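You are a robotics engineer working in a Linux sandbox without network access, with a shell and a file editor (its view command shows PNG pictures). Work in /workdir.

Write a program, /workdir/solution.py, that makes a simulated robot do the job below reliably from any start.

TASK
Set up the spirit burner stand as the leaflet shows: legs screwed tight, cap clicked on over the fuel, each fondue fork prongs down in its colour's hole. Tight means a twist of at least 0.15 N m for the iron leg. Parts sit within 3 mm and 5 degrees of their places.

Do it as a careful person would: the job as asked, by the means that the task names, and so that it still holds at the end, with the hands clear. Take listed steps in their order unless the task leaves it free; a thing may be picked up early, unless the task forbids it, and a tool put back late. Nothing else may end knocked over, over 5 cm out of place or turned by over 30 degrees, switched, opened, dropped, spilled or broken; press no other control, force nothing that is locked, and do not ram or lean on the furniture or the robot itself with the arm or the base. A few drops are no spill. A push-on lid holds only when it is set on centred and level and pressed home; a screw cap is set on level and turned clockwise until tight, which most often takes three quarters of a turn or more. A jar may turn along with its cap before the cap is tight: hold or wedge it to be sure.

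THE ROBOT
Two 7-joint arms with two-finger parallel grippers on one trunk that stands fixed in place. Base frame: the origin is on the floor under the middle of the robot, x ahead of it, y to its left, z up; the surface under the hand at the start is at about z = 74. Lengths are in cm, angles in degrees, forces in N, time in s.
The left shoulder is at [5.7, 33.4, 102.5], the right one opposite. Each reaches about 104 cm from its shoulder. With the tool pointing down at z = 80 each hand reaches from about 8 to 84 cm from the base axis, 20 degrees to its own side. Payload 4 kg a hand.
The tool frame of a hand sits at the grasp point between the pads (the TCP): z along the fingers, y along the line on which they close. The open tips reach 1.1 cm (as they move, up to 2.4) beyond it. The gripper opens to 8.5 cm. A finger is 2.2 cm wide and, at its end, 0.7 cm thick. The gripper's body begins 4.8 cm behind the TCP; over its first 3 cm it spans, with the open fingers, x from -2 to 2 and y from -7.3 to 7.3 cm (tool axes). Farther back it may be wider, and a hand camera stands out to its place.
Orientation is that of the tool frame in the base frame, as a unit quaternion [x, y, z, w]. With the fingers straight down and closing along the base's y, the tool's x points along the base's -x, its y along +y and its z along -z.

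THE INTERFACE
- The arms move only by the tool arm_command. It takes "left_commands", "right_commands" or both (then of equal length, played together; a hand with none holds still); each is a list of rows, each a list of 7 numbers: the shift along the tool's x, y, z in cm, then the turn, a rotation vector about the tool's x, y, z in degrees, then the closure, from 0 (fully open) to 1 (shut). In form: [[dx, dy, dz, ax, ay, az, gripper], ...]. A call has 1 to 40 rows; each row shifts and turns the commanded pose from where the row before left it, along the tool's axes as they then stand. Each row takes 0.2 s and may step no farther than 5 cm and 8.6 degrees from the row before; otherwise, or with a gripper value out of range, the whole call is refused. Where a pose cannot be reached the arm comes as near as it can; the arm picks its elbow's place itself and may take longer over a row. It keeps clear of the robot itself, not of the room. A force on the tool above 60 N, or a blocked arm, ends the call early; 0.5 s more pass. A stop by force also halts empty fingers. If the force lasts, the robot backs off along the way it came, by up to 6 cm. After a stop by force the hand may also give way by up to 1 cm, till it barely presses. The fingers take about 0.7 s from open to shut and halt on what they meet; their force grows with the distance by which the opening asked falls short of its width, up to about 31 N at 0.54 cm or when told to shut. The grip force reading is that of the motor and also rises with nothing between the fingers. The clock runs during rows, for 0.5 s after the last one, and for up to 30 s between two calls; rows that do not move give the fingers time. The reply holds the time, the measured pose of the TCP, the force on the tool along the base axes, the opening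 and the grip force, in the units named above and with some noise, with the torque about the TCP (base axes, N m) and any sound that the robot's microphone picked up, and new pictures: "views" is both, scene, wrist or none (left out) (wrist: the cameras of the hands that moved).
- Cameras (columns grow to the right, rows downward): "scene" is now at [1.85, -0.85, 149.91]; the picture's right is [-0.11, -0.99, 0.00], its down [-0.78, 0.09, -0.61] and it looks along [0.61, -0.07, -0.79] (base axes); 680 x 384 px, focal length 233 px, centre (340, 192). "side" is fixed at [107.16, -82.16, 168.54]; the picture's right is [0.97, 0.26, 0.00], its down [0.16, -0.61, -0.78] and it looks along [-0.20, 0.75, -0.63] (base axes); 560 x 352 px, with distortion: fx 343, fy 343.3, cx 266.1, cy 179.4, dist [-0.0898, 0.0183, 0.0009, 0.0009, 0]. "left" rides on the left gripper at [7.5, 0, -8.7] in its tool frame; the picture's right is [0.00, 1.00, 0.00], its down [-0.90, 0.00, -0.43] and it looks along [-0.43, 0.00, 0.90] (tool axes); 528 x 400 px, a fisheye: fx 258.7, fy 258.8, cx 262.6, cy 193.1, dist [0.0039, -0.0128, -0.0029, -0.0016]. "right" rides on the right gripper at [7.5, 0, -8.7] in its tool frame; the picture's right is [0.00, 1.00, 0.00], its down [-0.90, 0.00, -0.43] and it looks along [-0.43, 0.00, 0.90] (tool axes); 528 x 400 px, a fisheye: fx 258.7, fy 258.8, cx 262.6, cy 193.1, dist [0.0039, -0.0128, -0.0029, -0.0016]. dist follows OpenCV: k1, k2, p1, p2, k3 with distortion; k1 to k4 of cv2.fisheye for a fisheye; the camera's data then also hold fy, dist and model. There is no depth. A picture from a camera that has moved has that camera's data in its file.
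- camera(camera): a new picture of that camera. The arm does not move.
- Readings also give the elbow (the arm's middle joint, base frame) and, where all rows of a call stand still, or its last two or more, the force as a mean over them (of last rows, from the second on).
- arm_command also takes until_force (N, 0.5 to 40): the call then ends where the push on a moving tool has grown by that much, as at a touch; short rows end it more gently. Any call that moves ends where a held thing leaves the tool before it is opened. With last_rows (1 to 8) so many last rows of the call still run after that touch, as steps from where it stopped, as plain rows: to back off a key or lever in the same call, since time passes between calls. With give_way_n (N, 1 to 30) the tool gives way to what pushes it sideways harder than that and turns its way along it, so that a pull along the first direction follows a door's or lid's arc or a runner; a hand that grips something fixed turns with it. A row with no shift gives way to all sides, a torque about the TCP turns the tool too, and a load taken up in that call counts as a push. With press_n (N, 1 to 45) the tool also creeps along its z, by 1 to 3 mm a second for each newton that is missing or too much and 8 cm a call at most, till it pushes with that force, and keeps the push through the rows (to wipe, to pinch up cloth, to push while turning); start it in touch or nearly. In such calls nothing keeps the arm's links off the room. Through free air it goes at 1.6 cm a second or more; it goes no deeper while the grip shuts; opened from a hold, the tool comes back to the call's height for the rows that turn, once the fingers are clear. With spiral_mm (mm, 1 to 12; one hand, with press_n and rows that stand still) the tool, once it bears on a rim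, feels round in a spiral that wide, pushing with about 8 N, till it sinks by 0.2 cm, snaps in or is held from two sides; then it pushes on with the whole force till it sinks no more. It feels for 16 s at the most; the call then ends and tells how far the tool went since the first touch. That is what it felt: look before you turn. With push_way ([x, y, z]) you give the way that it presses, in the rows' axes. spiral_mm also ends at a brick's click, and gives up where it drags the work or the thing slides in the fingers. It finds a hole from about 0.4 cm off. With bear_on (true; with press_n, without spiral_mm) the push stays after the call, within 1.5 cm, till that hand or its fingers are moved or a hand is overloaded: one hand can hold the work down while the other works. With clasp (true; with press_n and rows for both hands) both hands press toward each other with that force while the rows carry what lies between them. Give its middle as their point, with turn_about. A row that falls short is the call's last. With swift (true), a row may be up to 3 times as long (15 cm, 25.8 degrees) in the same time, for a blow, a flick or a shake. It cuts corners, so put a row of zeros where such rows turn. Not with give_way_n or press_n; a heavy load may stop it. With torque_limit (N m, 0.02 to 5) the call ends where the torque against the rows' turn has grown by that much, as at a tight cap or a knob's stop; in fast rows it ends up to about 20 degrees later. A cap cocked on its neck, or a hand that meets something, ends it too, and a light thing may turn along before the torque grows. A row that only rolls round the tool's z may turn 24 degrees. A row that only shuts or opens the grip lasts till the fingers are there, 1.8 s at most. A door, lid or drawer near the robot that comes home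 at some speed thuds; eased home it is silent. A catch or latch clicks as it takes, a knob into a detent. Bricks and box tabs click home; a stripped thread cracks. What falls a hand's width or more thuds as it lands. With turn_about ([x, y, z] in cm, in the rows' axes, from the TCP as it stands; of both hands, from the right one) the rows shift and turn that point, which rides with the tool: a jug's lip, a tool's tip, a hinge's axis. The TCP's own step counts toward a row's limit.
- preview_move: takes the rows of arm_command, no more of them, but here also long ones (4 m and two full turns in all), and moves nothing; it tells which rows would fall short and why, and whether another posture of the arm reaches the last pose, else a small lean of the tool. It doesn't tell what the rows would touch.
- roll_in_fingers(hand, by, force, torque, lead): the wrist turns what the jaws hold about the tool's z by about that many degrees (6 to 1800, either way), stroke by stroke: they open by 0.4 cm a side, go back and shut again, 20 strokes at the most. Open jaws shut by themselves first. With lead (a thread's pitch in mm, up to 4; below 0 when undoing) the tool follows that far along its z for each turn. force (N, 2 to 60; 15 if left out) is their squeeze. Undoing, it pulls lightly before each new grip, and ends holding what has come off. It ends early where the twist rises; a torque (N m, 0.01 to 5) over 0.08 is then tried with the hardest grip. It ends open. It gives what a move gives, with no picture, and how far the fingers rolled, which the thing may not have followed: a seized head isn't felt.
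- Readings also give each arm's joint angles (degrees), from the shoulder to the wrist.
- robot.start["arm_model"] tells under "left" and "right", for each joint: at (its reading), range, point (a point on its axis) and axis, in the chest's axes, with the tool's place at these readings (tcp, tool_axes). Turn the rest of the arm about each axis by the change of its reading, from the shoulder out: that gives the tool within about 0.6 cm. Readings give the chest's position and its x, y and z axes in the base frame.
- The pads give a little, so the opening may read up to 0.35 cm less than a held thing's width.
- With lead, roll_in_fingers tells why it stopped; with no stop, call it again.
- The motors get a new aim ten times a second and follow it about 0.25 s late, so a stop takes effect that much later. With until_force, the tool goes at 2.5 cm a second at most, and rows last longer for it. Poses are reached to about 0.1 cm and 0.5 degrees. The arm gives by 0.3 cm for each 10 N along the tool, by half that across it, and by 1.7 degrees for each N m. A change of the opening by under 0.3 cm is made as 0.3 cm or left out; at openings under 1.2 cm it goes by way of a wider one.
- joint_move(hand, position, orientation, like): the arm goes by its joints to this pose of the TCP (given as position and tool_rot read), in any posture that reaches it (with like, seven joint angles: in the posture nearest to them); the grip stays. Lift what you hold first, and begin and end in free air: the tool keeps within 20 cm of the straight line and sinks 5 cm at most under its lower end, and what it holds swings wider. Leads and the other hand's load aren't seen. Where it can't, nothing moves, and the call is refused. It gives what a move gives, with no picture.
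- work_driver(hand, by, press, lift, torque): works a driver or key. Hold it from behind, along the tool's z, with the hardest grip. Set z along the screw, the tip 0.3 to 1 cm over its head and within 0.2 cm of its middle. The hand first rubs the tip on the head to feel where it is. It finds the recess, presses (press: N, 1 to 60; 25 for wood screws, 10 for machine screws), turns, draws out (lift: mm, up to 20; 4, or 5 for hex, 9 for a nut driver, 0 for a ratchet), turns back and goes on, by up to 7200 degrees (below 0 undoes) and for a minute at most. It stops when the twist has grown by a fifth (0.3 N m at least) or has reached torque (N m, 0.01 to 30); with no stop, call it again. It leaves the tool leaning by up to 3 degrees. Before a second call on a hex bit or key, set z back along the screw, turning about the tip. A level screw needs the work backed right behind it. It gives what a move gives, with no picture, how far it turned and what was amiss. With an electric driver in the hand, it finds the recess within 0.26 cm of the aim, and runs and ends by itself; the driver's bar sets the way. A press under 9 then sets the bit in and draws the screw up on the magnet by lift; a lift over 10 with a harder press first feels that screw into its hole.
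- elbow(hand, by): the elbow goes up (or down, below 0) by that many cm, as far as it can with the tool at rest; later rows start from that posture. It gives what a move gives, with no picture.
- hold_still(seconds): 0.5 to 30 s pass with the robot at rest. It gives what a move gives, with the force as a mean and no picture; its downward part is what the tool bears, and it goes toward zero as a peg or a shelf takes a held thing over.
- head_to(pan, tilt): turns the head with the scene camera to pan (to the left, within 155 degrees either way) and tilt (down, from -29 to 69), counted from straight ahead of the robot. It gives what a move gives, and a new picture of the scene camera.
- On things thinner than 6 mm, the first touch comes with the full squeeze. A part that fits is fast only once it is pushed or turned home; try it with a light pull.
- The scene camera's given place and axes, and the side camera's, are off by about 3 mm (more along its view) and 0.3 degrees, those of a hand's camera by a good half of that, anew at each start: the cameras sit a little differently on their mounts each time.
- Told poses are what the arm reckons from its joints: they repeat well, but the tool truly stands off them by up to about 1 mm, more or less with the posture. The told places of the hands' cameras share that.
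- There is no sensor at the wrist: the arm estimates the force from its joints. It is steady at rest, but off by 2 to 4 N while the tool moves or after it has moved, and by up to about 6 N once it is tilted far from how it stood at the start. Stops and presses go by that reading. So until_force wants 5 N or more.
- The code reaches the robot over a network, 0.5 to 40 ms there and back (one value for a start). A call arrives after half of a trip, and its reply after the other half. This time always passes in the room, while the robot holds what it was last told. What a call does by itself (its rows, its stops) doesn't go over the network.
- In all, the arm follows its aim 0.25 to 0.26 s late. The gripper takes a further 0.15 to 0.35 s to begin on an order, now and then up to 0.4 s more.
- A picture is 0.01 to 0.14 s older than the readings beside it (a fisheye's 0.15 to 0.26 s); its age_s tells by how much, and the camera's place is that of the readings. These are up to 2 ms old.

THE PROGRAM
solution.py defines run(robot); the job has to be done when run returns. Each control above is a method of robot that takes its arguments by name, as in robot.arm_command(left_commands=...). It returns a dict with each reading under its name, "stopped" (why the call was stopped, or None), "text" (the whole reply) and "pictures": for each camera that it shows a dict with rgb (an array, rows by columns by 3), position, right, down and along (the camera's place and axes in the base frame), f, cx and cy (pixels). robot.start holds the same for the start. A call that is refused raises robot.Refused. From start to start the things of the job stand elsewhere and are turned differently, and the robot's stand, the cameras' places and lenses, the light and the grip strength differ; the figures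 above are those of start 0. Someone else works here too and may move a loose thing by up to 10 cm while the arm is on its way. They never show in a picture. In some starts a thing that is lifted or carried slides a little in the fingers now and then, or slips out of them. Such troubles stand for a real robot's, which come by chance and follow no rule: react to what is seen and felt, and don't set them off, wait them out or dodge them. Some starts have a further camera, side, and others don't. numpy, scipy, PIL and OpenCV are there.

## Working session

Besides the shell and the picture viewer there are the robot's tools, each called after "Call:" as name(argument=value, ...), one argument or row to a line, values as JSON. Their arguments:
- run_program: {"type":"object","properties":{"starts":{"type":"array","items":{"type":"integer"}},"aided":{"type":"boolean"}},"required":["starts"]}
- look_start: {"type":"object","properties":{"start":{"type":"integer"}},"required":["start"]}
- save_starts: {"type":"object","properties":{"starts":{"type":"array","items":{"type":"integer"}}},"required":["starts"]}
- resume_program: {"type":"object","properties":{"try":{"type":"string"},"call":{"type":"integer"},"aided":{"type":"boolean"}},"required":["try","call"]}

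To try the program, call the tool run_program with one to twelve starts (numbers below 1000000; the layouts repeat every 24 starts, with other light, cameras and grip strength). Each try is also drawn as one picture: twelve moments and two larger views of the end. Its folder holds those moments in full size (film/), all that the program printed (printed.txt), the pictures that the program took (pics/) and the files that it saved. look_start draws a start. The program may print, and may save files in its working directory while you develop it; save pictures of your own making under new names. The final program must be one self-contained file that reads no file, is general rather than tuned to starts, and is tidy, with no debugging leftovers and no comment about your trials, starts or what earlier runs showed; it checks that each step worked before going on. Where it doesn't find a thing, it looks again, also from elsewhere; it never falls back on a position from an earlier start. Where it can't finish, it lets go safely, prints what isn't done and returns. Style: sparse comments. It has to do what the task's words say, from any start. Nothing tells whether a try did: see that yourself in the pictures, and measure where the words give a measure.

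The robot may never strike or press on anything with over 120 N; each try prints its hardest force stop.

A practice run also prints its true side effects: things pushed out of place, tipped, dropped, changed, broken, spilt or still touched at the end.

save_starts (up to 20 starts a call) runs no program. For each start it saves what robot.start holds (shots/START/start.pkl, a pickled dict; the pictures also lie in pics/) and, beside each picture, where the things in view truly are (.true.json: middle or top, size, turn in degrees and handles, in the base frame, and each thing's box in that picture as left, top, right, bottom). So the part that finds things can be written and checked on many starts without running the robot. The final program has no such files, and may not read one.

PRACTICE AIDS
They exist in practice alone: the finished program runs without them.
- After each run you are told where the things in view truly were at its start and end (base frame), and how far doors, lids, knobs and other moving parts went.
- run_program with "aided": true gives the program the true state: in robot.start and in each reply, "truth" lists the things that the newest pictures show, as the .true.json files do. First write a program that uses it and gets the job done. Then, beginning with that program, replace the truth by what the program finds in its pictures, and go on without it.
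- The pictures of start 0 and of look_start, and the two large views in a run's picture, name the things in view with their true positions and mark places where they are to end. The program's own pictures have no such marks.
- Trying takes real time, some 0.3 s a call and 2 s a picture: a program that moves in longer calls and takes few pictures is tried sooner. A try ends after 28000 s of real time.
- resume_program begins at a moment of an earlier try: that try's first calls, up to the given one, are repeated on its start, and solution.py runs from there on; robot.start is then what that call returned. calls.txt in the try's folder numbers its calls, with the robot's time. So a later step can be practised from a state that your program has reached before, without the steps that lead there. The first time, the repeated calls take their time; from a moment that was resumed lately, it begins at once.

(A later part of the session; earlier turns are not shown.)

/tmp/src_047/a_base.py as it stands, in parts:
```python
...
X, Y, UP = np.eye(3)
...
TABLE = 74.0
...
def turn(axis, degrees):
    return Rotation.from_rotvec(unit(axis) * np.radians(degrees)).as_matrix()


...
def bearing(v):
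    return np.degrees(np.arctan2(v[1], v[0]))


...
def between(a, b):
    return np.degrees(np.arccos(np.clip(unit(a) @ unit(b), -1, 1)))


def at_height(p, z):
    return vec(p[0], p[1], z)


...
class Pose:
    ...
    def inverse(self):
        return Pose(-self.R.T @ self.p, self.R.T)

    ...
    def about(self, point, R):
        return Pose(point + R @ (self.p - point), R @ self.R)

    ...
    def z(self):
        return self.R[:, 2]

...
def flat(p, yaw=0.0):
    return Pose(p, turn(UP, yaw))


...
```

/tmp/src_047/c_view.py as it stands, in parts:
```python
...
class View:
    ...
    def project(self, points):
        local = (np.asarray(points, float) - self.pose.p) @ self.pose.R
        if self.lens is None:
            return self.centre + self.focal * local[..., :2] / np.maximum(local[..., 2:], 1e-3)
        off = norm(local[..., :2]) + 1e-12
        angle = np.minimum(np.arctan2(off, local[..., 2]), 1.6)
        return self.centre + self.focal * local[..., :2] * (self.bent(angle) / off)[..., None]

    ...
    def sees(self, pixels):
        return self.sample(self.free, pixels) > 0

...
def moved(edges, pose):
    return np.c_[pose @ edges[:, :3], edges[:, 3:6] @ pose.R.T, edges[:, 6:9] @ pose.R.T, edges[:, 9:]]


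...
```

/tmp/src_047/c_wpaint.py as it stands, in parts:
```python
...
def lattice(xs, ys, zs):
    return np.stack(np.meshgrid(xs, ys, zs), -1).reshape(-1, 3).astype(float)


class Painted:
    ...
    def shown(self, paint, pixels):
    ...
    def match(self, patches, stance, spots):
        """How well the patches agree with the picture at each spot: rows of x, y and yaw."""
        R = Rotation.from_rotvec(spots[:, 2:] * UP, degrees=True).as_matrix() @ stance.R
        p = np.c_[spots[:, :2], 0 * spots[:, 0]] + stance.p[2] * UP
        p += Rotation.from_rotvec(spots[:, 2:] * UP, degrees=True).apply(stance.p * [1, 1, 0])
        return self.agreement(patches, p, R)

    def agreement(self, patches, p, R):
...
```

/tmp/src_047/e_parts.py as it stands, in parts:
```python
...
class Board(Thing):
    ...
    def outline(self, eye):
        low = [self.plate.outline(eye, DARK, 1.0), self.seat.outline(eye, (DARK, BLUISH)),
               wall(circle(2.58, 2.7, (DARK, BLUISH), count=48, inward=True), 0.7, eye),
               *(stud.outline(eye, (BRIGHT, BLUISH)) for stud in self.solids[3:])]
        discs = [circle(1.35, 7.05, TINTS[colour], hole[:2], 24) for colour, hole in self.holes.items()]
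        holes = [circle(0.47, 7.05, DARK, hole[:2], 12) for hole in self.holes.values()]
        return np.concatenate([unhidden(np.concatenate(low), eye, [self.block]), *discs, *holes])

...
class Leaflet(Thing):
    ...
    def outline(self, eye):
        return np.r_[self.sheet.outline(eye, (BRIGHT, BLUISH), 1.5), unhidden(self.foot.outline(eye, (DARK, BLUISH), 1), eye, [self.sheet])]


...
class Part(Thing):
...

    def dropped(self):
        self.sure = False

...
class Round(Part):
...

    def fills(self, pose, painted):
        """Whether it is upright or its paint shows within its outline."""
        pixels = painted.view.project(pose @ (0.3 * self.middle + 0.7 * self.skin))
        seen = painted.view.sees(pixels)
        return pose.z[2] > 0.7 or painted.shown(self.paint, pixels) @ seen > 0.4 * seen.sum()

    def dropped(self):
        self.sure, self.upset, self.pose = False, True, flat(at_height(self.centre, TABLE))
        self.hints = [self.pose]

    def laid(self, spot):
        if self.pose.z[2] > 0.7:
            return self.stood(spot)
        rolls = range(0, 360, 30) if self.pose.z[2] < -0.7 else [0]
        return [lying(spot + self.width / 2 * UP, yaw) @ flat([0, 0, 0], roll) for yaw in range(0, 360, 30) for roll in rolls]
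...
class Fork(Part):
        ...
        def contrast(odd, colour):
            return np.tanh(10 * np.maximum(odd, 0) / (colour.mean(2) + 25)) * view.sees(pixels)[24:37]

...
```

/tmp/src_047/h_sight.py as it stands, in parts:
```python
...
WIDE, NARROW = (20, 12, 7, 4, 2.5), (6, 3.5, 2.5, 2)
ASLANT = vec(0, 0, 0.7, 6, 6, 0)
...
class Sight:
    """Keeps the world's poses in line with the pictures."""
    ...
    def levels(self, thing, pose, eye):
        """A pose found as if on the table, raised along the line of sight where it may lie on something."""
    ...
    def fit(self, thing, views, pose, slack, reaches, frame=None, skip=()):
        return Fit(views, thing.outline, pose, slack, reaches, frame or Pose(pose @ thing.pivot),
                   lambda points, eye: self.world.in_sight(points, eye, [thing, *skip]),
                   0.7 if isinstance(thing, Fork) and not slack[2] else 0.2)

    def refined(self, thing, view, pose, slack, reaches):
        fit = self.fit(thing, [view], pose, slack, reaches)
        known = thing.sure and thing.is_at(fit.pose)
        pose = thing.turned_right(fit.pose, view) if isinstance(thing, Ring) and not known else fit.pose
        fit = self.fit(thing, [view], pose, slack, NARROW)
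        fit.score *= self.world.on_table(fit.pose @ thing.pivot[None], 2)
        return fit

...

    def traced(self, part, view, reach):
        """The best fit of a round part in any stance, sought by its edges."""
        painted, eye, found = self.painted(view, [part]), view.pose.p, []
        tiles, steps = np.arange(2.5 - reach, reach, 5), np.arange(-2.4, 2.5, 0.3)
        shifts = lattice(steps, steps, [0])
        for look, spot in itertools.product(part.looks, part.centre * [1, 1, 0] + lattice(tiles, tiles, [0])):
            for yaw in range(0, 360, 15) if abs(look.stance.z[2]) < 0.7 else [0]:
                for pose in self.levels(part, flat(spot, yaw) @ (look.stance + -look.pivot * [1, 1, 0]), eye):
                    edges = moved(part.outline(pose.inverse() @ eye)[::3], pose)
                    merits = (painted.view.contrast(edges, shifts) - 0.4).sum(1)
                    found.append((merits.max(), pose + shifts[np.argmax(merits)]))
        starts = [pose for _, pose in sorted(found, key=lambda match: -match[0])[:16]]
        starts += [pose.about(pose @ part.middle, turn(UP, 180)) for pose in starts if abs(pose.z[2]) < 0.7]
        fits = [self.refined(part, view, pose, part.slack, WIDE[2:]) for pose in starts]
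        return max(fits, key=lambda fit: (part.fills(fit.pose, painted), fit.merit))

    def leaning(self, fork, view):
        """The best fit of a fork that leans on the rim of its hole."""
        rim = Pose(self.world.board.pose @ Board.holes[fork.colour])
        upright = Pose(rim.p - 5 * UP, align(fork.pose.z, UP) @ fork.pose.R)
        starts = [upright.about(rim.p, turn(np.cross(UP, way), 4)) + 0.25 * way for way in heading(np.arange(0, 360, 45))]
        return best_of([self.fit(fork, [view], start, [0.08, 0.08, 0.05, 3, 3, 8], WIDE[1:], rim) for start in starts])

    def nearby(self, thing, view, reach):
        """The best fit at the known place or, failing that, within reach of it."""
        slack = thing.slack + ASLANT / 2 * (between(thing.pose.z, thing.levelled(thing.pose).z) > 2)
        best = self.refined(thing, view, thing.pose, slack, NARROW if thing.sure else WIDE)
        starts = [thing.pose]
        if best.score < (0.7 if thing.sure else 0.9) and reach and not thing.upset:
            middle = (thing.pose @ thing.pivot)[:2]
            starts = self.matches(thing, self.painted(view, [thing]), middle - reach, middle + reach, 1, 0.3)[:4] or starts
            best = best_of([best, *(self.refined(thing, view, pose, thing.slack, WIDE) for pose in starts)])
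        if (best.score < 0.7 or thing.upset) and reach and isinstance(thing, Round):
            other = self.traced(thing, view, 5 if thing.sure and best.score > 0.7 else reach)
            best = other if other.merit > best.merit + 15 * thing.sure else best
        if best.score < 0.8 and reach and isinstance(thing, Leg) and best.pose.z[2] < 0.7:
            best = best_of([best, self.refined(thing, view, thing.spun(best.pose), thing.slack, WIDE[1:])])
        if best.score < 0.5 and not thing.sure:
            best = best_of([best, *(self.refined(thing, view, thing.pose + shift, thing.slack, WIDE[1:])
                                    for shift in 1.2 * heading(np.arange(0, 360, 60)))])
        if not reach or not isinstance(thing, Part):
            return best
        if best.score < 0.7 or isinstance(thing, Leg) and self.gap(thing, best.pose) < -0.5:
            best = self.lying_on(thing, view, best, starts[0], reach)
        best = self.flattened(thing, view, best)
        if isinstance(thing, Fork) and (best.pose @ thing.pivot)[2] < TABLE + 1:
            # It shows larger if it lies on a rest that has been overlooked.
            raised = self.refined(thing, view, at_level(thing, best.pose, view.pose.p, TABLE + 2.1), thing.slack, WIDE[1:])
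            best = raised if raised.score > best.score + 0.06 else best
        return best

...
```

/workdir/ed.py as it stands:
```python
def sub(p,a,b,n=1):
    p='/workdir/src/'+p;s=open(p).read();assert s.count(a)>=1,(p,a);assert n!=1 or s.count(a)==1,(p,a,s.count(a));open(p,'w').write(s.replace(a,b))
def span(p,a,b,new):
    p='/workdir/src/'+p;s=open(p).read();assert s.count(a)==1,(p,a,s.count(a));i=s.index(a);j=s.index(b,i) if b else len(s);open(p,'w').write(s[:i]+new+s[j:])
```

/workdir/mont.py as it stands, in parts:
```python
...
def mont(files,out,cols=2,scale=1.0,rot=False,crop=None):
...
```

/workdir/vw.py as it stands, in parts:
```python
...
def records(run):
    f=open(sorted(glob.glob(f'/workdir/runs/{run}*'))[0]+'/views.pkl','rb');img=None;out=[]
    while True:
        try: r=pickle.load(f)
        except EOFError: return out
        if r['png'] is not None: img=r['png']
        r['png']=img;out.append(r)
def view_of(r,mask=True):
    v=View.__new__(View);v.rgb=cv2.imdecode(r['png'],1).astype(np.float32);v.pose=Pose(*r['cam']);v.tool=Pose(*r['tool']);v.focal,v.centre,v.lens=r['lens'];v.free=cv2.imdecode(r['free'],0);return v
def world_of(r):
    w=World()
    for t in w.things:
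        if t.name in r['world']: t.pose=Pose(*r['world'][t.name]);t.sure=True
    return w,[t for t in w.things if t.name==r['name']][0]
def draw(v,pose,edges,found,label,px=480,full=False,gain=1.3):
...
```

```bash
cd /workdir && cat src/f_plan.py src/g_arm.py; cat lib.py; python vw.py 047_start155 133f 137 140 254 318 346
```

```text
SWIVELS = (-30, -5, -55, -80, 20)
TRUNK = (Solid([-25, -17, 0], [9, 17, 165]), drum(7, 0, 109, (6, 33.3)), drum(7, 0, 109, (6, -33.3)))
PALM = np.array([(0, y, -6.8, 2.3) for y in (-1, 1)]
                + [(x, y, -10.4, 3.3) for x in (-2.7, 1.3) for y in (-1.6, 1.6)]
                + [(x, 0, -10.4, 2.9) for x in (5.5, 8)]
                + [(x, y, -15.2, 3.5) for x in (2, 5) for y in (-2.2, 2.2)]
                + [(0, 0, -15, 5), (0, 0, -19.5, 5.2), (0, 0, -24, 5.5)])
ROUGH_HAND = np.array([(0, 0, -3, 6.5), (2, 0, -12, 9), (0, 0, -22, 7)])


def hand_spheres(opening, load=None):
    """Rows of x, y, z and radius in the tool frame: both fingers, the palm and what is held."""
    half, tip = opening / 2, finger_tip(opening)
    finger = np.array([(x, half + 0.38, tip - z, 0.38) for x in (-0.85, 0, 0.85) for z in (0.28, 1.4, 2.7)]
                      + [(0, half + 0.8, tip - 1.7, 0.7), (0, half + 0.9, tip - 3.1, 0.8),
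                         (-0.8, half + 1, tip - 4.8, 1.3), (0.8, half + 1, tip - 4.8, 1.3),
                         (0, half + 2, tip - 5.2, 1.5), (0, half / 2 + 3.3, -6.3, 2.1)])
    held = np.zeros((0, 4)) if load is None else np.c_[load.in_tool @ load.part.skin, 0 * load.part.skin[:, 0]]
    return np.concatenate([finger, finger * [1, -1, 1, 1], PALM, held])


def carried(spheres, p, R):
    return p[..., None, :] + spheres[:, :3] @ np.swapaxes(R, -1, -2)


class Load:
    def __init__(self, part, in_tool, hold):
        self.part, self.in_tool, self.hold, self.fast = part, in_tool, hold, False
        self.gripped = in_tool

    @property
    def slide(self):
        return norm(self.in_tool @ self.part.pivot - self.gripped @ self.part.pivot)


class Planner:
    """Finds postures and ways for one arm among the things and past the other arm."""

    def __init__(self, hand, chain, world):
        self.chain, self.world = chain, world
        side = 1 if hand == "left" else -1
        self.parked = self.like(Pose([34, 56 * side, 107], tool_axes(100 * side)), vec(0, 0, -30, 0, 0, 90, 0))

    def pose(self, q):
        _, _, p, R = self.chain.forward(q[None])
        return Pose(p[0], R[0])

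    def like(self, pose, q):
        """The joint angles for a pose in the same posture as q."""
        return self.chain.inverse(pose.p[None], pose.R[None], q[2], q[5] < 0)[0][0]

    def links(self, q):
        """Spheres along the upper arm, forearm and hand, and the tool's pose."""
        joints, _, p, R = self.chain.forward(q)
        shoulder, elbow, wrist = (joints[:, None, j] for j in (1, 3, 5))
        upper = shoulder + (elbow - shoulder) * vec(0.3, 0.55, 0.8, 1)[:, None]
        fore = elbow + (wrist - elbow) * vec(0.25, 0.5, 0.75, 1)[:, None]
        radii = np.r_[8, 8, 8, 8.5, 7, 7, 7, 7.5, ROUGH_HAND[:, 3]]
        return np.concatenate([upper, fore, carried(ROUGH_HAND, p, R)], 1), radii, p, R

    def arm_room(self, q, others):
        points, radii, p, R = self.links(q)
        gap = self.world.room(points[:, 2:8], radii[2:8])
        for solid in TRUNK:
            gap = np.minimum(gap, (solid.distance(HERE, points[:, 5:]) - radii[5:]).min(1))
        gap = np.minimum(gap, (points[:, :8, 2] - radii[:8]).min(1) - TABLE - 4)
        own = norm(points[:, 8:, None] - points[:, None, :2]) - radii[8:, None] - radii[:2]
        other = norm(points[:, :, None] - others[:, :3]) - radii[:, None] - others[:, 3]
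        return np.min([gap, own.min((1, 2)), other.min((1, 2)) - 1], 0), p, R

    def hand_room(self, p, R, spheres, skip, most=4.0):
        points = carried(spheres, p, R)
        return self.world.room(points, spheres[:, 3], skip, most), (points[..., 2] - spheres[:, 3]).min(-1) - TABLE

    def postures(self, runs, hands, others, near, skip=()):
        """The cost and the first joint angles of the best posture that lasts through each run of poses.

        Hands gives, for each pose of a run, the hand's spheres and the room that they need.
        """
        p, R = (np.array([[getattr(pose, key) for pose in run] for run in runs]) for key in "pR")
        cost, best = np.full(len(runs), np.inf), np.zeros((len(runs), 7))
        span = norm(p + R @ self.chain.wrist_in_tool - self.chain.points[1])
        live = np.flatnonzero(((span > 25) & (span < 72.7)).all(1))
        tight = np.zeros(len(runs))
        for i, (spheres, need) in enumerate(hands):
            gap, height = self.hand_room(p[live, i], R[live, i], spheres, skip)
            tight[live] = np.maximum(tight[live], 0.6 / (0.3 + np.maximum(gap - need, 0)))
            live = live[(gap >= need) & (height > -0.05)]
        for swivel, flip in itertools.product(SWIVELS if len(live) else (), (False, True)):
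            q, exact = self.chain.inverse(p[live].reshape(-1, 3), R[live].reshape(-1, 3, 3), swivel, flip)
            q, exact = q.reshape(len(live), -1, 7), exact.reshape(len(live), -1).all(1)
            margin, bend = self.chain.margin(q).min((1, 2)), np.abs(q[..., 5]).min(1)
            good = np.flatnonzero(exact & (margin > 3) & (bend > 12) & (np.ptp(q, axis=1).max(1) < 45))
            if not len(good):
                continue
            gap = self.arm_room(q[good].reshape(-1, 7), others)[0].reshape(len(good), -1).min(1)
            price = (12 / margin[good] + 12 / bend[good] + abs(swivel + 30) / 60 + 0.4 * flip + tight[live[good]]
                     + joint_distance(q[good, 0], near) / 200 + np.where(gap > 0.5, 1 / (0.5 + np.abs(gap)), np.inf))
            better = price < cost[live[good]]
            cost[live[good[better]]], best[live[good[better]]] = price[better], q[good[better], 0]
        return cost, best


class Roadmap:
    """Ways between two postures, through postures around them; each link is checked when first needed."""

    def __init__(self, planner, start, goal, opening, load, others):
        self.planner, self.spheres, self.load, self.others = planner, hand_spheres(opening, load), load, others
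        self.nodes, self.known = np.array([start, goal]), {}
        self.at_ends, self.ends = self.measures(self.nodes)
        self.wanted = vec(10, 1, 3 if load else 9, self.at_ends[:, 3].min() - 6)

    def measures(self, q):
        """The hand's and the arm's room, the height over the table and how level the load is; the tool's place."""
        arm_gap, p, R = self.planner.arm_room(q, self.others)
        gap, height = self.planner.hand_room(p, R, self.spheres, [self.load.part] if self.load else [], 10.0)
        lean = np.zeros(len(q))
        if self.load and isinstance(self.load.part, (Round, Ring, Pot)):
            lean = np.degrees(np.arccos(np.clip((R @ self.load.in_tool.z)[:, 2], -1, 1)))
        return np.c_[gap, arm_gap, height, -lean], p

    def room(self, q):
        """The hand's room in each posture, 0 in a bad one; less is asked near the ends."""
        found, p = self.measures(q)
        ramps = self.at_ends + vec(-0.3, -0.3, -0.3, 99) + vec(0.12, 0.05, 0.3, 0) * norm(p[:, None] - self.ends)[..., None]
        enough = found >= np.minimum(self.wanted, ramps.min(1))
        return np.where(enough[:, 0], 10, found[:, 0]) * enough[:, 1:].all(1)

    def add(self, p, R, swivel, flip):
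        chain = self.planner.chain
        q, exact = chain.inverse(p, R, swivel, flip)
        q = q[exact & (chain.margin(q).min(1) > 3) & (np.abs(q[:, 5]) > 8) & (np.abs(p[:, 1]) < 64)]
        self.nodes = np.r_[self.nodes, q[self.room(q) > 1] if len(q) else q]

    def add_exits(self, q):
        """Postures above one, and back along its fingers."""
        pose = self.planner.pose(q)
        p = np.array([pose.back(back).p + up * UP for back in (0, 6, 12) for up in (0, 4, 9, 15, 22, 30)][1:])
        self.add(p, np.broadcast_to(pose.R, (len(p), 3, 3)), q[2], q[5] < 0)

    def scatter(self, count, rng):
        """Postures above and around the straight way between the ends."""
        start, goal = self.nodes[:2]
        a, b = self.planner.pose(start), self.planner.pose(goal)
        part, turned = np.clip(rng.uniform(-0.3, 1.3, count) + rng.normal(0, 0.15, (2, count)), 0, 1)
        wild = (rng.random(count) < 0.6) * rng.random(count)
        p = a.p + part[:, None] * (b.p - a.p) + wild[:, None] * rng.normal(0, 14, (count, 3)) * [1, 1, 0]
        p[:, 2] = np.minimum(p[:, 2] + 34 * rng.random(count) ** 2, 122)
        R = np.where((rng.random(count) < 0.5)[:, None, None],
                     a.R @ Rotation.from_rotvec(turned[:, None] * a.twist_to(b), degrees=True).as_matrix(),
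                     self.planner.chain.forward(start + turned[:, None] * (goal - start))[3])
        R = Rotation.from_rotvec((wild ** 2 * rng.uniform(-4, 4, count))[:, None] * UP).as_matrix() @ R
        swivel = start[2] + part * (goal[2] - start[2]) + wild * rng.normal(0, 25, count)
        self.add(p, R, swivel, np.where(rng.random(count) < part, goal[5], start[5]) < 0)

    def shortest(self, least):
        """The corners of the shortest way with that much room, or None."""
        length = joint_distance(self.nodes[:, None], self.nodes)
        length = 12 + length + length ** 2 / 300
        length[:, self.room(self.nodes) < least] = np.inf
        for (i, j), room in self.known.items():
            length[i, j] = length[j, i] = length[i, j] if room >= least else np.inf
        for _ in range(60):
            before = dijkstra(length, indices=1, return_predecessors=True)[1]
            if before[0] < 0:
                break
            way = [0]
            while way[-1] != 1:
                way.append(before[way[-1]])
            for i, j in zip(way, way[1:]):
                if (i, j) not in self.known:
                    self.known[i, j] = self.room(joint_line(*self.nodes[[i, j]])).min()
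                if self.known[i, j] < least:
                    length[i, j] = length[j, i] = np.inf
                    near = joint_distance(self.nodes[:, None], self.nodes[[i, j]]) < 25
                    length[np.ix_(near[:, 0], near[:, 1])] += 5
                    length[np.ix_(near[:, 1], near[:, 0])] += 5
                    break
            else:
                return self.nodes[way]
        return None

    def tightened(self, way, least):
        for i in [*range(1, len(way) - 1)] * 2:
            direct = joint_line(way[i - 1], way[i + 1])
            pull = direct[np.argmin(joint_distance(direct, way[i]))] - way[i]
            for corner in way[i] + vec(0.7, 0.45, 0.2)[:, None] * pull:
                if self.room(np.r_[joint_line(way[i - 1], corner), joint_line(corner, way[i + 1])]).min() >= least:
                    way[i] = corner
                    break
        return way

    def stops(self, way):
        """Postures along the way, the closer together the less room there is: a long swing strays."""
        found = []
        for q in map(joint_line, way, way[1:]):
            stride = 6 + 5 * np.clip((self.measures(q)[0][:, :3] + [0, 6, 0]).min(1), 0, 10)
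            done = np.r_[0, np.cumsum(joint_distance(q[0], q[1]) / stride[1:])]
            parts = np.interp(np.linspace(0, done[-1], int(done[-1]) + 2)[1:], done, np.linspace(0, 1, len(q)))
            found += list(q[0] + parts[:, None] * (q[-1] - q[0]))
        return found

    def route(self, rng, planned=()):
        """The postures to pass through, those planned if they still serve; none if no way is found."""
        way = [self.nodes[0], *planned]
        if planned and self.room(np.concatenate(list(map(joint_line, way, way[1:])))).min() > 1.2:
            return planned
        self.add_exits(self.nodes[0])
        self.add_exits(self.nodes[1])
        for least, count in ((4, 100), (4, 200), (3, 200), (2, 200), (2, 200), (1.5, 300), (1.2, 300)):
            self.scatter(count, rng)
            way = self.shortest(least)
            if way is not None:
                return self.stops(self.tightened(way, least))
        return []


def joint_distance(a, b):
    return norm((a - b) * [1, 1, 0.6, 0.8, 0.5, 0.6, 0.35])


def joint_line(a, b):
    return np.linspace(a, b, int(joint_distance(a, b) / 1.5) + 3)


class Slipped(Failed):
    pass


class Link:
    """The robot, with its newest readings."""

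    def __init__(self, robot):
        self.robot, self.readings, self.sounds = robot, dict(robot.start), []

    def call(self, control, **arguments):
        try:
            reply = getattr(self.robot, control)(**arguments)
        except self.robot.Refused as refusal:
            raise Failed(f"{control} was refused: {refusal}") from None
        self.readings.update(reply)
        if reply.get("heard"):
            self.sounds.append(str(reply["heard"]))
        return reply


GRIPPER_EDGES = np.concatenate([
    segment(np.multiply(a, mirror), np.multiply(b, mirror), np.multiply(out, mirror), DARK, norm(np.subtract(a, b)) / 5.5)
    for mirror in ((1, 1, 1), (1, -1, 1))
    for a, b, out in (((0.7, -4.26, 1.04), (-0.4, -4.26, 1.04), Y), ((-1.01, -4.26, 0.16), (-1.02, -4.26, -2.05), Y),
                      ((0.86, -5.48, -0.26), (0.78, -5.54, -1.92), -Y), ((1.27, -7.28, -4.52), (1.23, -7.09, -6.33), -Y),
                      ((1.93, -2.75, -5.18), (1.97, -2.27, -5.74), Y), ((1.92, -3.51, -6.04), (1.9, -2.88, -6.79), -Y),
                      ((-1.08, -6.04, -5.06), (-1.1, -5.87, -6.39), Y), ((1.36, -1.31, -5.07), (1.36, -0.79, -5.07), UP),
                      ((1.35, -0.53, -5.12), (1.39, -0.13, -5.25), UP))])


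class Arm:
    def __init__(self, hand, link, world):
        start = link.readings
        chest = Pose(start["chest position"], np.array(start["chest axes"]).T)
        self.hand, self.link, self.world = hand, link, world
        self.planner = Planner(hand, Kinematics(start["arm_model"][hand], chest), world)
        self.other, self.load = None, None
        self.closure = 1 - min(self.opening / 8.5, 1)
        self.mount, self.own_views = MOUNT, []
        self.rng = np.random.default_rng(1)

    def read(self, name):
        return np.array(self.link.readings[f"{self.hand}_{name}"], float)

    @property
    def pose(self):
        return Pose(self.read("position"), Rotation.from_quat(self.read("tool_rot")).as_matrix())

    @property
    def joints(self):
        return self.read("joint angles")

    @property
    def opening(self):
        return float(self.read("opening"))

    @property
    def is_parked(self):
        return joint_distance(self.joints, self.planner.parked) < 15

    def spheres(self, joints=None):
        points, radii, _, _ = self.planner.links((self.joints if joints is None else joints)[None])
        return np.c_[points[0], radii]

    def call(self, control, **arguments):
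        reply = self.link.call(control, **arguments)
        if self.load and not self.load.fast:
            part = self.load.part
            if self.opening < 0.6 * self.load.hold.width - 0.1:
                self.load = None
                part.dropped()
                raise Slipped(f"the {part.name} slipped out of the fingers")
            part.pose = self.pose @ self.load.in_tool
        return reply

    def rows(self, rows, **options):
        rows = [[*map(float, row), float(self.closure)] for row in rows]
        for first in range(0, len(rows), 40):
            reply = self.call("arm_command", **{f"{self.hand}_commands": rows[first:first + 40]}, **options)
            if reply["stopped"]:
                break
        return reply

    def line(self, goal, step=2.0, **options):
        """Moves straight; tells whether it was stopped on the way."""
        start = self.pose
        twist, shift = start.twist_to(goal), goal.p - start.p
        count = int(max(norm(shift) / step, norm(twist) / 6)) + 1
        rows = [[*start.toward(goal, i / count).R.T @ shift / count, *twist / count] for i in range(count)]
        return bool(self.rows(rows, **options)["stopped"])

    def settle(self, goal):
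        """Works off what the last move left over; tells whether the tool bears on something."""
        free = self.read("force")
        for _ in range(4):
            if norm(goal.p - self.pose.p) < 0.025 and norm(self.pose.twist_to(goal)) < 0.15:
                break
            self.line(goal)
            if norm(self.read("force") - free) > 9:
                return True
        return False

    def grip(self, opening):
        self.closure = float(np.clip(1 - opening / 8.5, 0, 1))
        self.rows(np.zeros((2, 6)))

    def release(self, opening):
        self.load = None
        self.grip(opening)

    def travel(self, goal, planned=()):
        """Goes to these joint angles by a free way; where a swing fails, by another."""
        for attempt in range(4):
            if joint_distance(self.joints, goal) < 0.3:
                return
            way = Roadmap(self.planner, self.joints, goal, self.opening, self.load, self.other.spheres()).route(self.rng, planned)
            planned = ()
            try:
                if not way:
                    raise Failed(f"the {self.hand} arm finds no free way")
                for stop in way:
                    for q in np.linspace(self.joints, stop, attempt + 2)[1:]:
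                        self.swing(q)
                return
            except Failed as trouble:
                if isinstance(trouble, Slipped) or attempt == 3:
                    raise

    def swing(self, q):
        pose = self.planner.pose(q)
        reply = self.call("joint_move", hand=self.hand, position=pose.p.tolist(), like=q.tolist(),
                          orientation=Rotation.from_matrix(pose.R).as_quat().tolist())
        if reply["stopped"]:
            raise Failed(f"the {self.hand} arm was stopped: {reply['stopped']}")

    def park(self):
        if not self.is_parked:
            self.travel(self.planner.parked)

    def look(self):
        self.call("hold_still", seconds=0.5)
        picture = self.call("camera", camera=self.hand)["pictures"][self.hand]
        if self.opening > 8.45 and len(self.own_views) < 8:
            self.calibrate(picture)
        return View(picture, self.mount, self.opening)

    def calibrate(self, picture):
        """Finds how the camera sits on the hand from the open gripper's outline."""
        view = View(picture)
        view.pose = MOUNT
        self.own_views.append(view)
        slack = [0.25, 0.25, 0.3, 0.2, 0.2, 0.2]
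        fit = Fit(self.own_views, lambda eye: GRIPPER_EDGES, HERE, slack, (18, 10, 5, 3, 2), HERE)
        if fit.score > 0.5:
            self.mount = fit.pose.inverse() @ MOUNT
import glob,pickle,json,time,sys,os
for _f in sorted(glob.glob('/workdir/src/[a-y]_*.py')): exec(compile(open(_f).read(),_f,'exec'))
np.set_printoptions(precision=3,suppress=True,linewidth=170)
from mont import mont
from tr import truth
def start(s): return pickle.load(open(f'/workdir/shots/{s}/start.pkl','rb'))
def loadpic(f):
    d=json.load(open(f[:-4]+'.json')); d={k:(np.array(v,float) if isinstance(v,list) else v) for k,v in d.items()}
    d['rgb']=cv2.imread(f)[:,:,::-1].copy(); return d
def show(view,pts=(),S=2,gain=1.0,crop=None,cols=((0,0,255),(0,255,0),(255,0,0),(255,0,255))):
    im=(255*(np.clip(view.rgb,0,255)/255)**(1/gain)).astype(np.uint8)[:,:,::-1]
    im=cv2.resize(im,None,fx=S,fy=S,interpolation=cv2.INTER_CUBIC)
    for k,P in enumerate(pts):
        for u in (view.project(P) if np.shape(P)[-1]==3 else np.array(P)):
            x,y=np.round((u+.5)*S-.5).astype(int)
            if 0<=x<im.shape[1]-1 and 0<=y<im.shape[0]-1: im[y:y+(2 if S>2 else 1),x:x+(2 if S>2 else 1)]=cols[k%4]
    if crop is not None:
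        c,r=crop;x,y=np.clip(np.array(c)-r,0,None).astype(int)*S;im=im[y:y+2*r*S,x:x+2*r*S]
    return im
def true_pose(t):
    c=np.array(t['centre'],float);n=t['name'];yaw=t['yaw']
    if n=='fondue board': return flat(at_height(c,t['foot_top_z'][0]),yaw)@Pose([-3.75,0,0])
    if 'dipping' in n:
        if t['tilt']>45: return lying(c+11*heading(yaw+90),yaw-90)
        return flat(c-11*UP,yaw)
    if n=='iron leg':
        if t['tilt']>45: return lying(c-4.7*heading(yaw),yaw)
        return flat(c-4.7*UP,yaw)
    if n=='fork rest': return flat(at_height(c,74),yaw+90)
    if 'leaflet' in n: return flat(at_height(c,74),yaw-90)@Pose([9.65,0,0])
    p=flat(c-t['size'][2]/2*UP,yaw)
    return p@Pose([-3.45,0,0]) if 'caquelon' in n else p
def fill(w,T):
    legs=iter(w.legs)
    for t in T:
        n=t['name']
        o={'fondue board':w.board,'burner cup':w.cup,'fuel tin':w.tin,'burner cap':w.cap,'pot ring':w.ring,'small caquelon':w.pot,'fork rest':w.rest}.get(n)
        if 'leaflet' in n:o=w.leaflet
        if n=='iron leg':o=next(legs)
        if 'dipping' in n:o=[f for f in w.forks if n.startswith(f.colour)][0]
        if o is not None:o.pose=true_pose(t)
    return w
```

View /workdir/v/a.png

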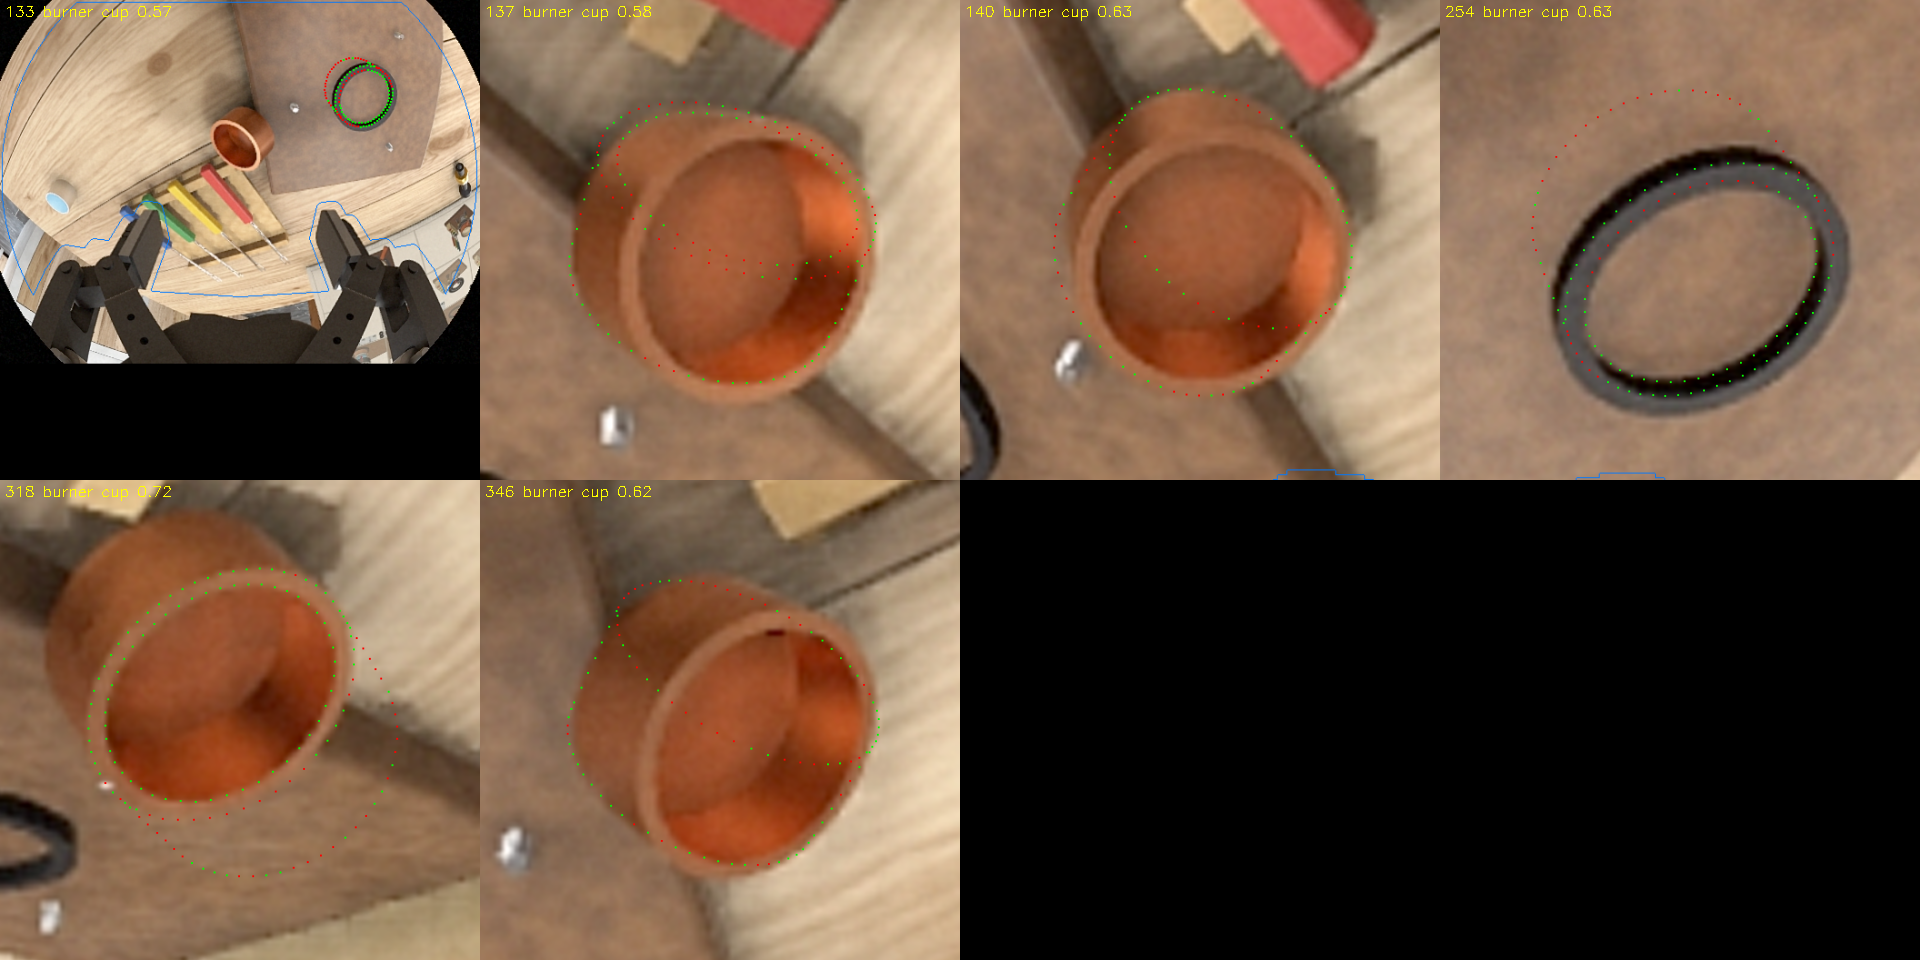

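```bash
cd /workdir && cat ed.py t77.py && cat > e1.py <<'E'
from ed import *
span('src/h_sight.py','    def traced(self, part, view, reach):','    def leaning(self, fork, view):','''    def traced(self, part, painted, poses, slack):
        """The best fit of a round part within 2.4 cm of any of the poses, sought by its edges."""
        view, steps, found = painted.view, np.arange(-2.4, 2.5, 0.3), []
        shifts = lattice(steps, steps, [0])
        for pose in poses:
            edges = moved(part.outline(pose.inverse() @ view.pose.p)[::3], pose)
            merits = (view.contrast(edges, shifts) - 0.4).sum(1)
            found.append((merits.max(), pose + shifts[np.argmax(merits)]))
        starts = [pose for _, pose in sorted(found, key=lambda match: -match[0])[:16]]
        starts += [pose.about(pose @ part.middle, turn(UP, 180)) for pose in starts if abs(pose.z[2]) < 0.1]
        fits = [self.refined(part, view, pose, slack, WIDE[2:]) for pose in starts]
        return max(fits, key=lambda fit: (part.fills(fit.pose, painted), fit.merit))

    def overturned(self, part, view, reach):
        """The best fit of a round part in any level stance or, if that is poor, leaning on something."""
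        painted, tiles = self.painted(view, [part]), np.arange(2.5 - reach, reach, 5)
        poses = [flat(spot, yaw) @ (look.stance + -look.pivot * [1, 1, 0])
                 for look in part.looks for spot in part.centre * [1, 1, 0] + lattice(tiles, tiles, [0])
                 for yaw in (range(0, 360, 15) if abs(look.stance.z[2]) < 0.7 else [0])]
        best = self.traced(part, painted, [level for pose in poses for level in self.levels(part, pose, view.pose.p)], part.slack)
        if best.score < 0.8 and part.upset:
            other = self.traced(part, painted, part.propped(best.pose @ part.middle), part.slack + ASLANT)
            best = other if other.merit > best.merit + 15 else best
        return best

''')
sub('src/h_sight.py','other = self.traced(thing, view, 5 if','other = self.overturned(thing, view, 5 if')
span('src/e_parts.py','    def fills(self, pose, painted):','    def dropped(self):\n        self.sure, self.upset, self.pose','''    def fills(self, pose, painted):
        """Whether its paints show within its outline."""
        if pose.z[2] > 0.7:
            return painted.agreement(self.upright.keys[:1], pose.p[None], pose.R[None])[0] > 0.3
        pixels = painted.view.project(pose @ (0.3 * self.middle + 0.7 * self.skin))
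        seen = painted.view.sees(pixels)
        return painted.shown(self.paint, pixels) @ seen > 0.4 * seen.sum()

    def propped(self, point):
        """Slanting poses in which it touches the table under a point."""
        turns = [turn(UP, yaw) @ turn(Y, tilt) for tilt in (20, 35, 50, 65, 115, 130, 145, 160) for yaw in range(0, 360, 20)]
        return [Pose(at_height(point - R @ self.middle, TABLE - (self.skin @ R[2]).min()), R) for R in turns]

''')
E
PYTHONPATH=. python e1.py
cat > t80.py <<'E'
from vw import *
R=[r for r in records('047_start155') if r['kind']=='locate' and r['name']=='burner cup' and r['n']>125]
ims=[]
for r in R:
    w,t=world_of(r);v=view_of(r);s=Sight(w)
    t.pose=flat([55,-3.5,74]);t.dropped()
    t0=time.process_time();f=s.nearby(t,v,13)
    print(r['n'],f'{f.score:.2f}/{f.count}',f.pose@t.middle,round(between(f.pose.z,UP)),round(bearing(f.pose.z)),t.fills(f.pose,s.painted(v,[t])),round(time.process_time()-t0,1))
    ims.append(draw(v,f.pose,f.edges,f.found,f"{r['n']} {f.score:.2f}",320))
mont(ims,'v/a.png',6)
E
python t80.py
```

```text
def sub(p,a,b,n=1):
    p='/workdir/src/'+p;s=open(p).read();assert s.count(a)>=1,(p,a);assert n!=1 or s.count(a)==1,(p,a,s.count(a));open(p,'w').write(s.replace(a,b))
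def span(p,a,b,new):
    p='/workdir/src/'+p;s=open(p).read();assert s.count(a)==1,(p,a,s.count(a));i=s.index(a);j=s.index(b,i) if b else len(s);open(p,'w').write(s[:i]+new+s[j:])
# first locates of round parts from a disturbed guess, upright and as if dropped
from vw import *
rng=np.random.default_rng(0)
for run in sys.argv[1:]:
    R=records(run); out=[]; cnt={}
    for r in R:
        if r['kind']=='locate' and r['name'][-3:] in('cup','tin','cap') and r['score']>0.6 and r['pose'][0][2]<74.2:
            cnt[r['name']]=cnt.get(r['name'],0)+1
            if cnt[r['name']]>3: continue
            v=view_of(r); q=Pose(*r['pose'])
            for upset in (False,True):
                w,p=world_of(r); S=Sight(w); w.low,w.high=vec(19,-67),vec(104,59); p.upset=upset; p.sure=False
                p.pose=q+np.r_[rng.uniform(-5,5,2),0]
                f=S.nearby(p,v,13); e=norm(f.pose.p-q.p)
                if e>0.3 or f.pose.z[2]<0.9 or f.score<0.63: out.append(f"{r['n']} {r['name'][-3:]} {'U' if upset else 'n'} e{e:.1f} z{f.pose.z[2]:.0f} {f.score:.2f}/{f.count}")
    print(run,sum(min(3,c) for c in cnt.values()),out,flush=True)
133 0.56/93 [53.553 -2.532 76.399] 90 16 True 3.4
137 0.58/147 [54.396 -3.144 76.399] 90 -75 True 3.7
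140 0.63/147 [54.277 -3.291 76.399] 90 -95 True 3.8
254 0.63/146 [53.843  7.105 77.175] 0 32 True 3.7
258 0.55/141 [54.561  7.877 77.175] 0 -103 True 3.5
268 0.53/96 [53.931 -2.562 76.399] 90 46 True 3.6
272 0.60/98 [53.894 -3.498 76.399] 90 117 True 3.4
282 0.54/98 [53.702 -3.458 78.399] 90 -73 True 3.2
287 0.83/126 [56.484  8.841 78.814] 10 8 True 3.6
299 0.58/90 [53.583 -2.405 76.399] 90 -22 True 3.4
303 0.57/98 [54.17  -2.992 76.399] 90 101 True 3.3
312 0.53/89 [53.694 -2.569 76.399] 90 -68 True 3.3
318 0.72/145 [53.195 -2.763 77.223] 96 -39 True 4.1
330 0.57/147 [57.858  4.053 77.175] 0 127 True 4.0
342 0.55/135 [53.561 -2.456 76.399] 90 159 True 3.8
346 0.59/99 [54.355 -2.948 76.399] 90 124 True 3.8
358 0.57/88 [53.709 -2.553 76.399] 90 -72 True 3.7
362 0.61/98 [54.568 -3.012 76.399] 90 139 True 3.7
371 0.59/99 [53.464 -3.326 76.399] 90 60 True 3.6
375 0.60/141 [54.859  7.492 77.175] 0 14 True 3.6Traceback (most recent call last):
  File "/workdir/e1.py", line 2, in <module>
    span('src/h_sight.py','    def traced(self, part, view, reach):','    def leaning(self, fork, view):','''    def traced(self, part, painted, poses, slack):
    ~~~~^^^^^^^^^^^^^^^^^^^^^^^^^^^^^^^^^^^^^^^^^^^^^^^^^^^^^^^^^^^^^^^^^^^^^^^^^^^^^^^^^^^^^^^^^^^^^^^^^^^^^^^^^^^^^^^^^^^^^^^^^^^^^^^^^^^^^^^^^^^^^^^^^^^^^^^
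            """The best fit of a round part within 2.4 cm of any of the poses, sought by its edges."""
            ^^^^^^^^^^^^^^^^^^^^^^^^^^^^^^^^^^^^^^^^^^^^^^^^^^^^^^^^^^^^^^^^^^^^^^^^^^^^^^^^^^^^^^^^^^
    ...<22 lines>...
    
    
    ''')
    ^^^^
  File "/workdir/ed.py", line 4, in span
    p='/workdir/src/'+p;s=open(p).read();assert s.count(a)==1,(p,a,s.count(a));i=s.index(a);j=s.index(b,i) if b else len(s);open(p,'w').write(s[:i]+new+s[j:])
                          ~~~~^^^
FileNotFoundError: [Errno 2] No such file or directory: '/workdir/src/src/h_sight.py'
```

View /workdir/v/a.png

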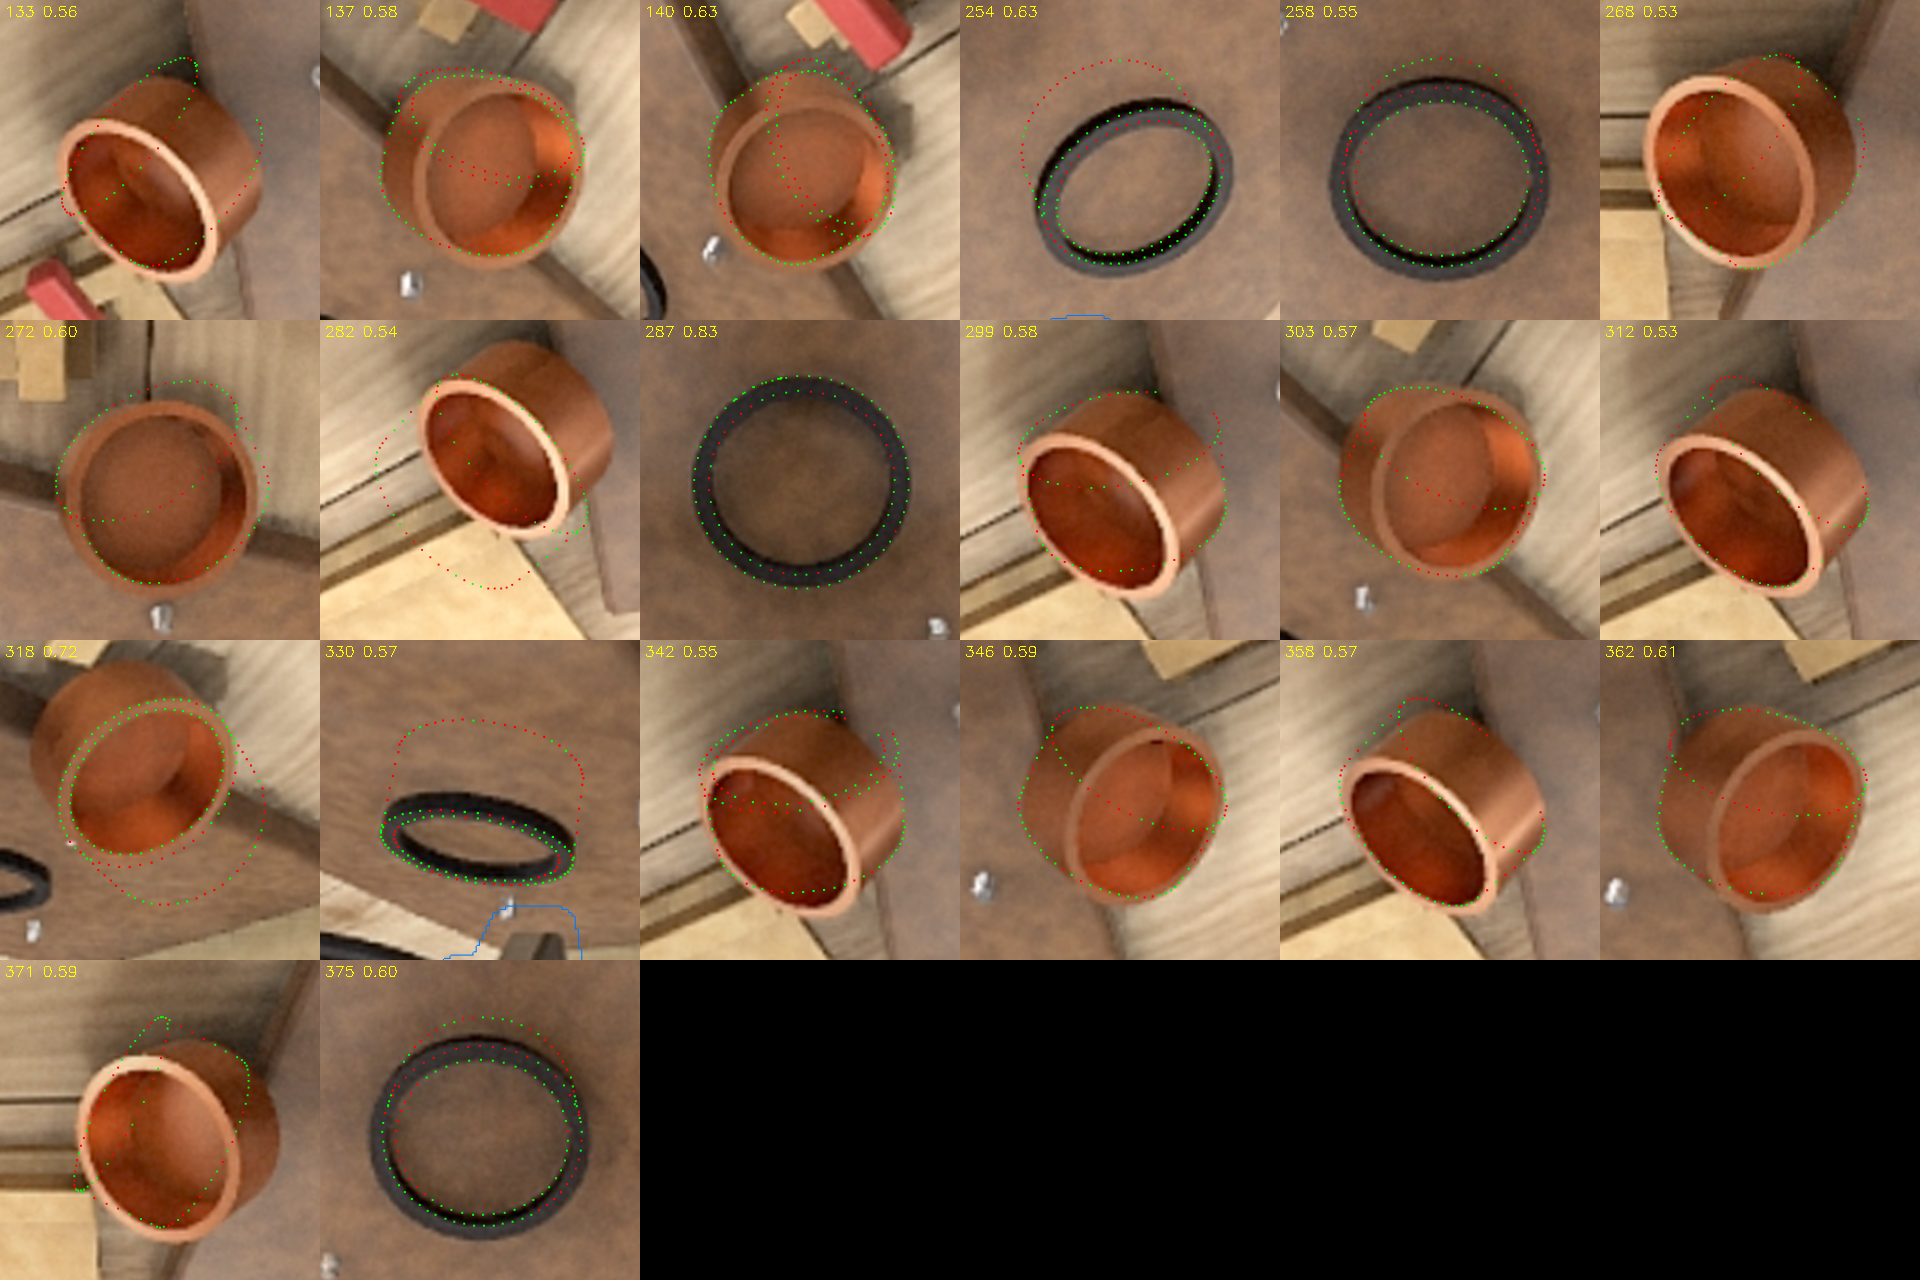

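```bash
cd /workdir && sed -i "s#'src/#'#" e1.py && PYTHONPATH=. python e1.py && python t80.py
```

```text
133 0.95/146 [54.218 -2.904 76.295] 35 -108 True 3.8
137 0.98/145 [54.177 -2.835 76.368] 35 -107 True 3.8
140 0.94/144 [54.19  -2.82  76.355] 36 -107 True 3.9
254 0.99/146 [54.161 -2.784 76.29 ] 35 -109 True 4.0
258 0.91/147 [54.18  -2.849 76.17 ] 35 -108 True 4.0
268 0.99/145 [54.124 -2.809 76.286] 35 -109 True 4.0
272 0.96/140 [54.125 -2.809 76.365] 36 -107 True 3.9
282 0.95/146 [54.244 -2.896 76.263] 35 -109 True 4.0
287 0.65/137 [56.222  8.228 76.819] 32 66 False 4.7
299 0.92/146 [54.245 -2.908 76.254] 35 -108 True 3.7
303 0.95/144 [54.184 -2.873 76.342] 35 -107 True 3.8
312 0.94/146 [54.221 -2.911 76.305] 36 -108 True 3.7
318 0.87/146 [54.156 -2.806 76.351] 36 -107 True 4.2
330 0.86/146 [54.13  -2.811 76.376] 36 -108 True 4.2
342 0.93/147 [54.244 -2.925 76.264] 35 -109 True 3.7
346 0.95/145 [54.132 -2.84  76.266] 35 -107 True 3.8
358 0.88/147 [54.26  -2.918 76.247] 36 -108 True 3.9
362 0.97/146 [54.105 -2.842 76.264] 35 -107 True 4.1
371 0.98/146 [54.146 -2.804 76.281] 35 -109 True 4.0
375 0.97/146 [54.147 -2.853 76.188] 35 -108 True 3.8
```

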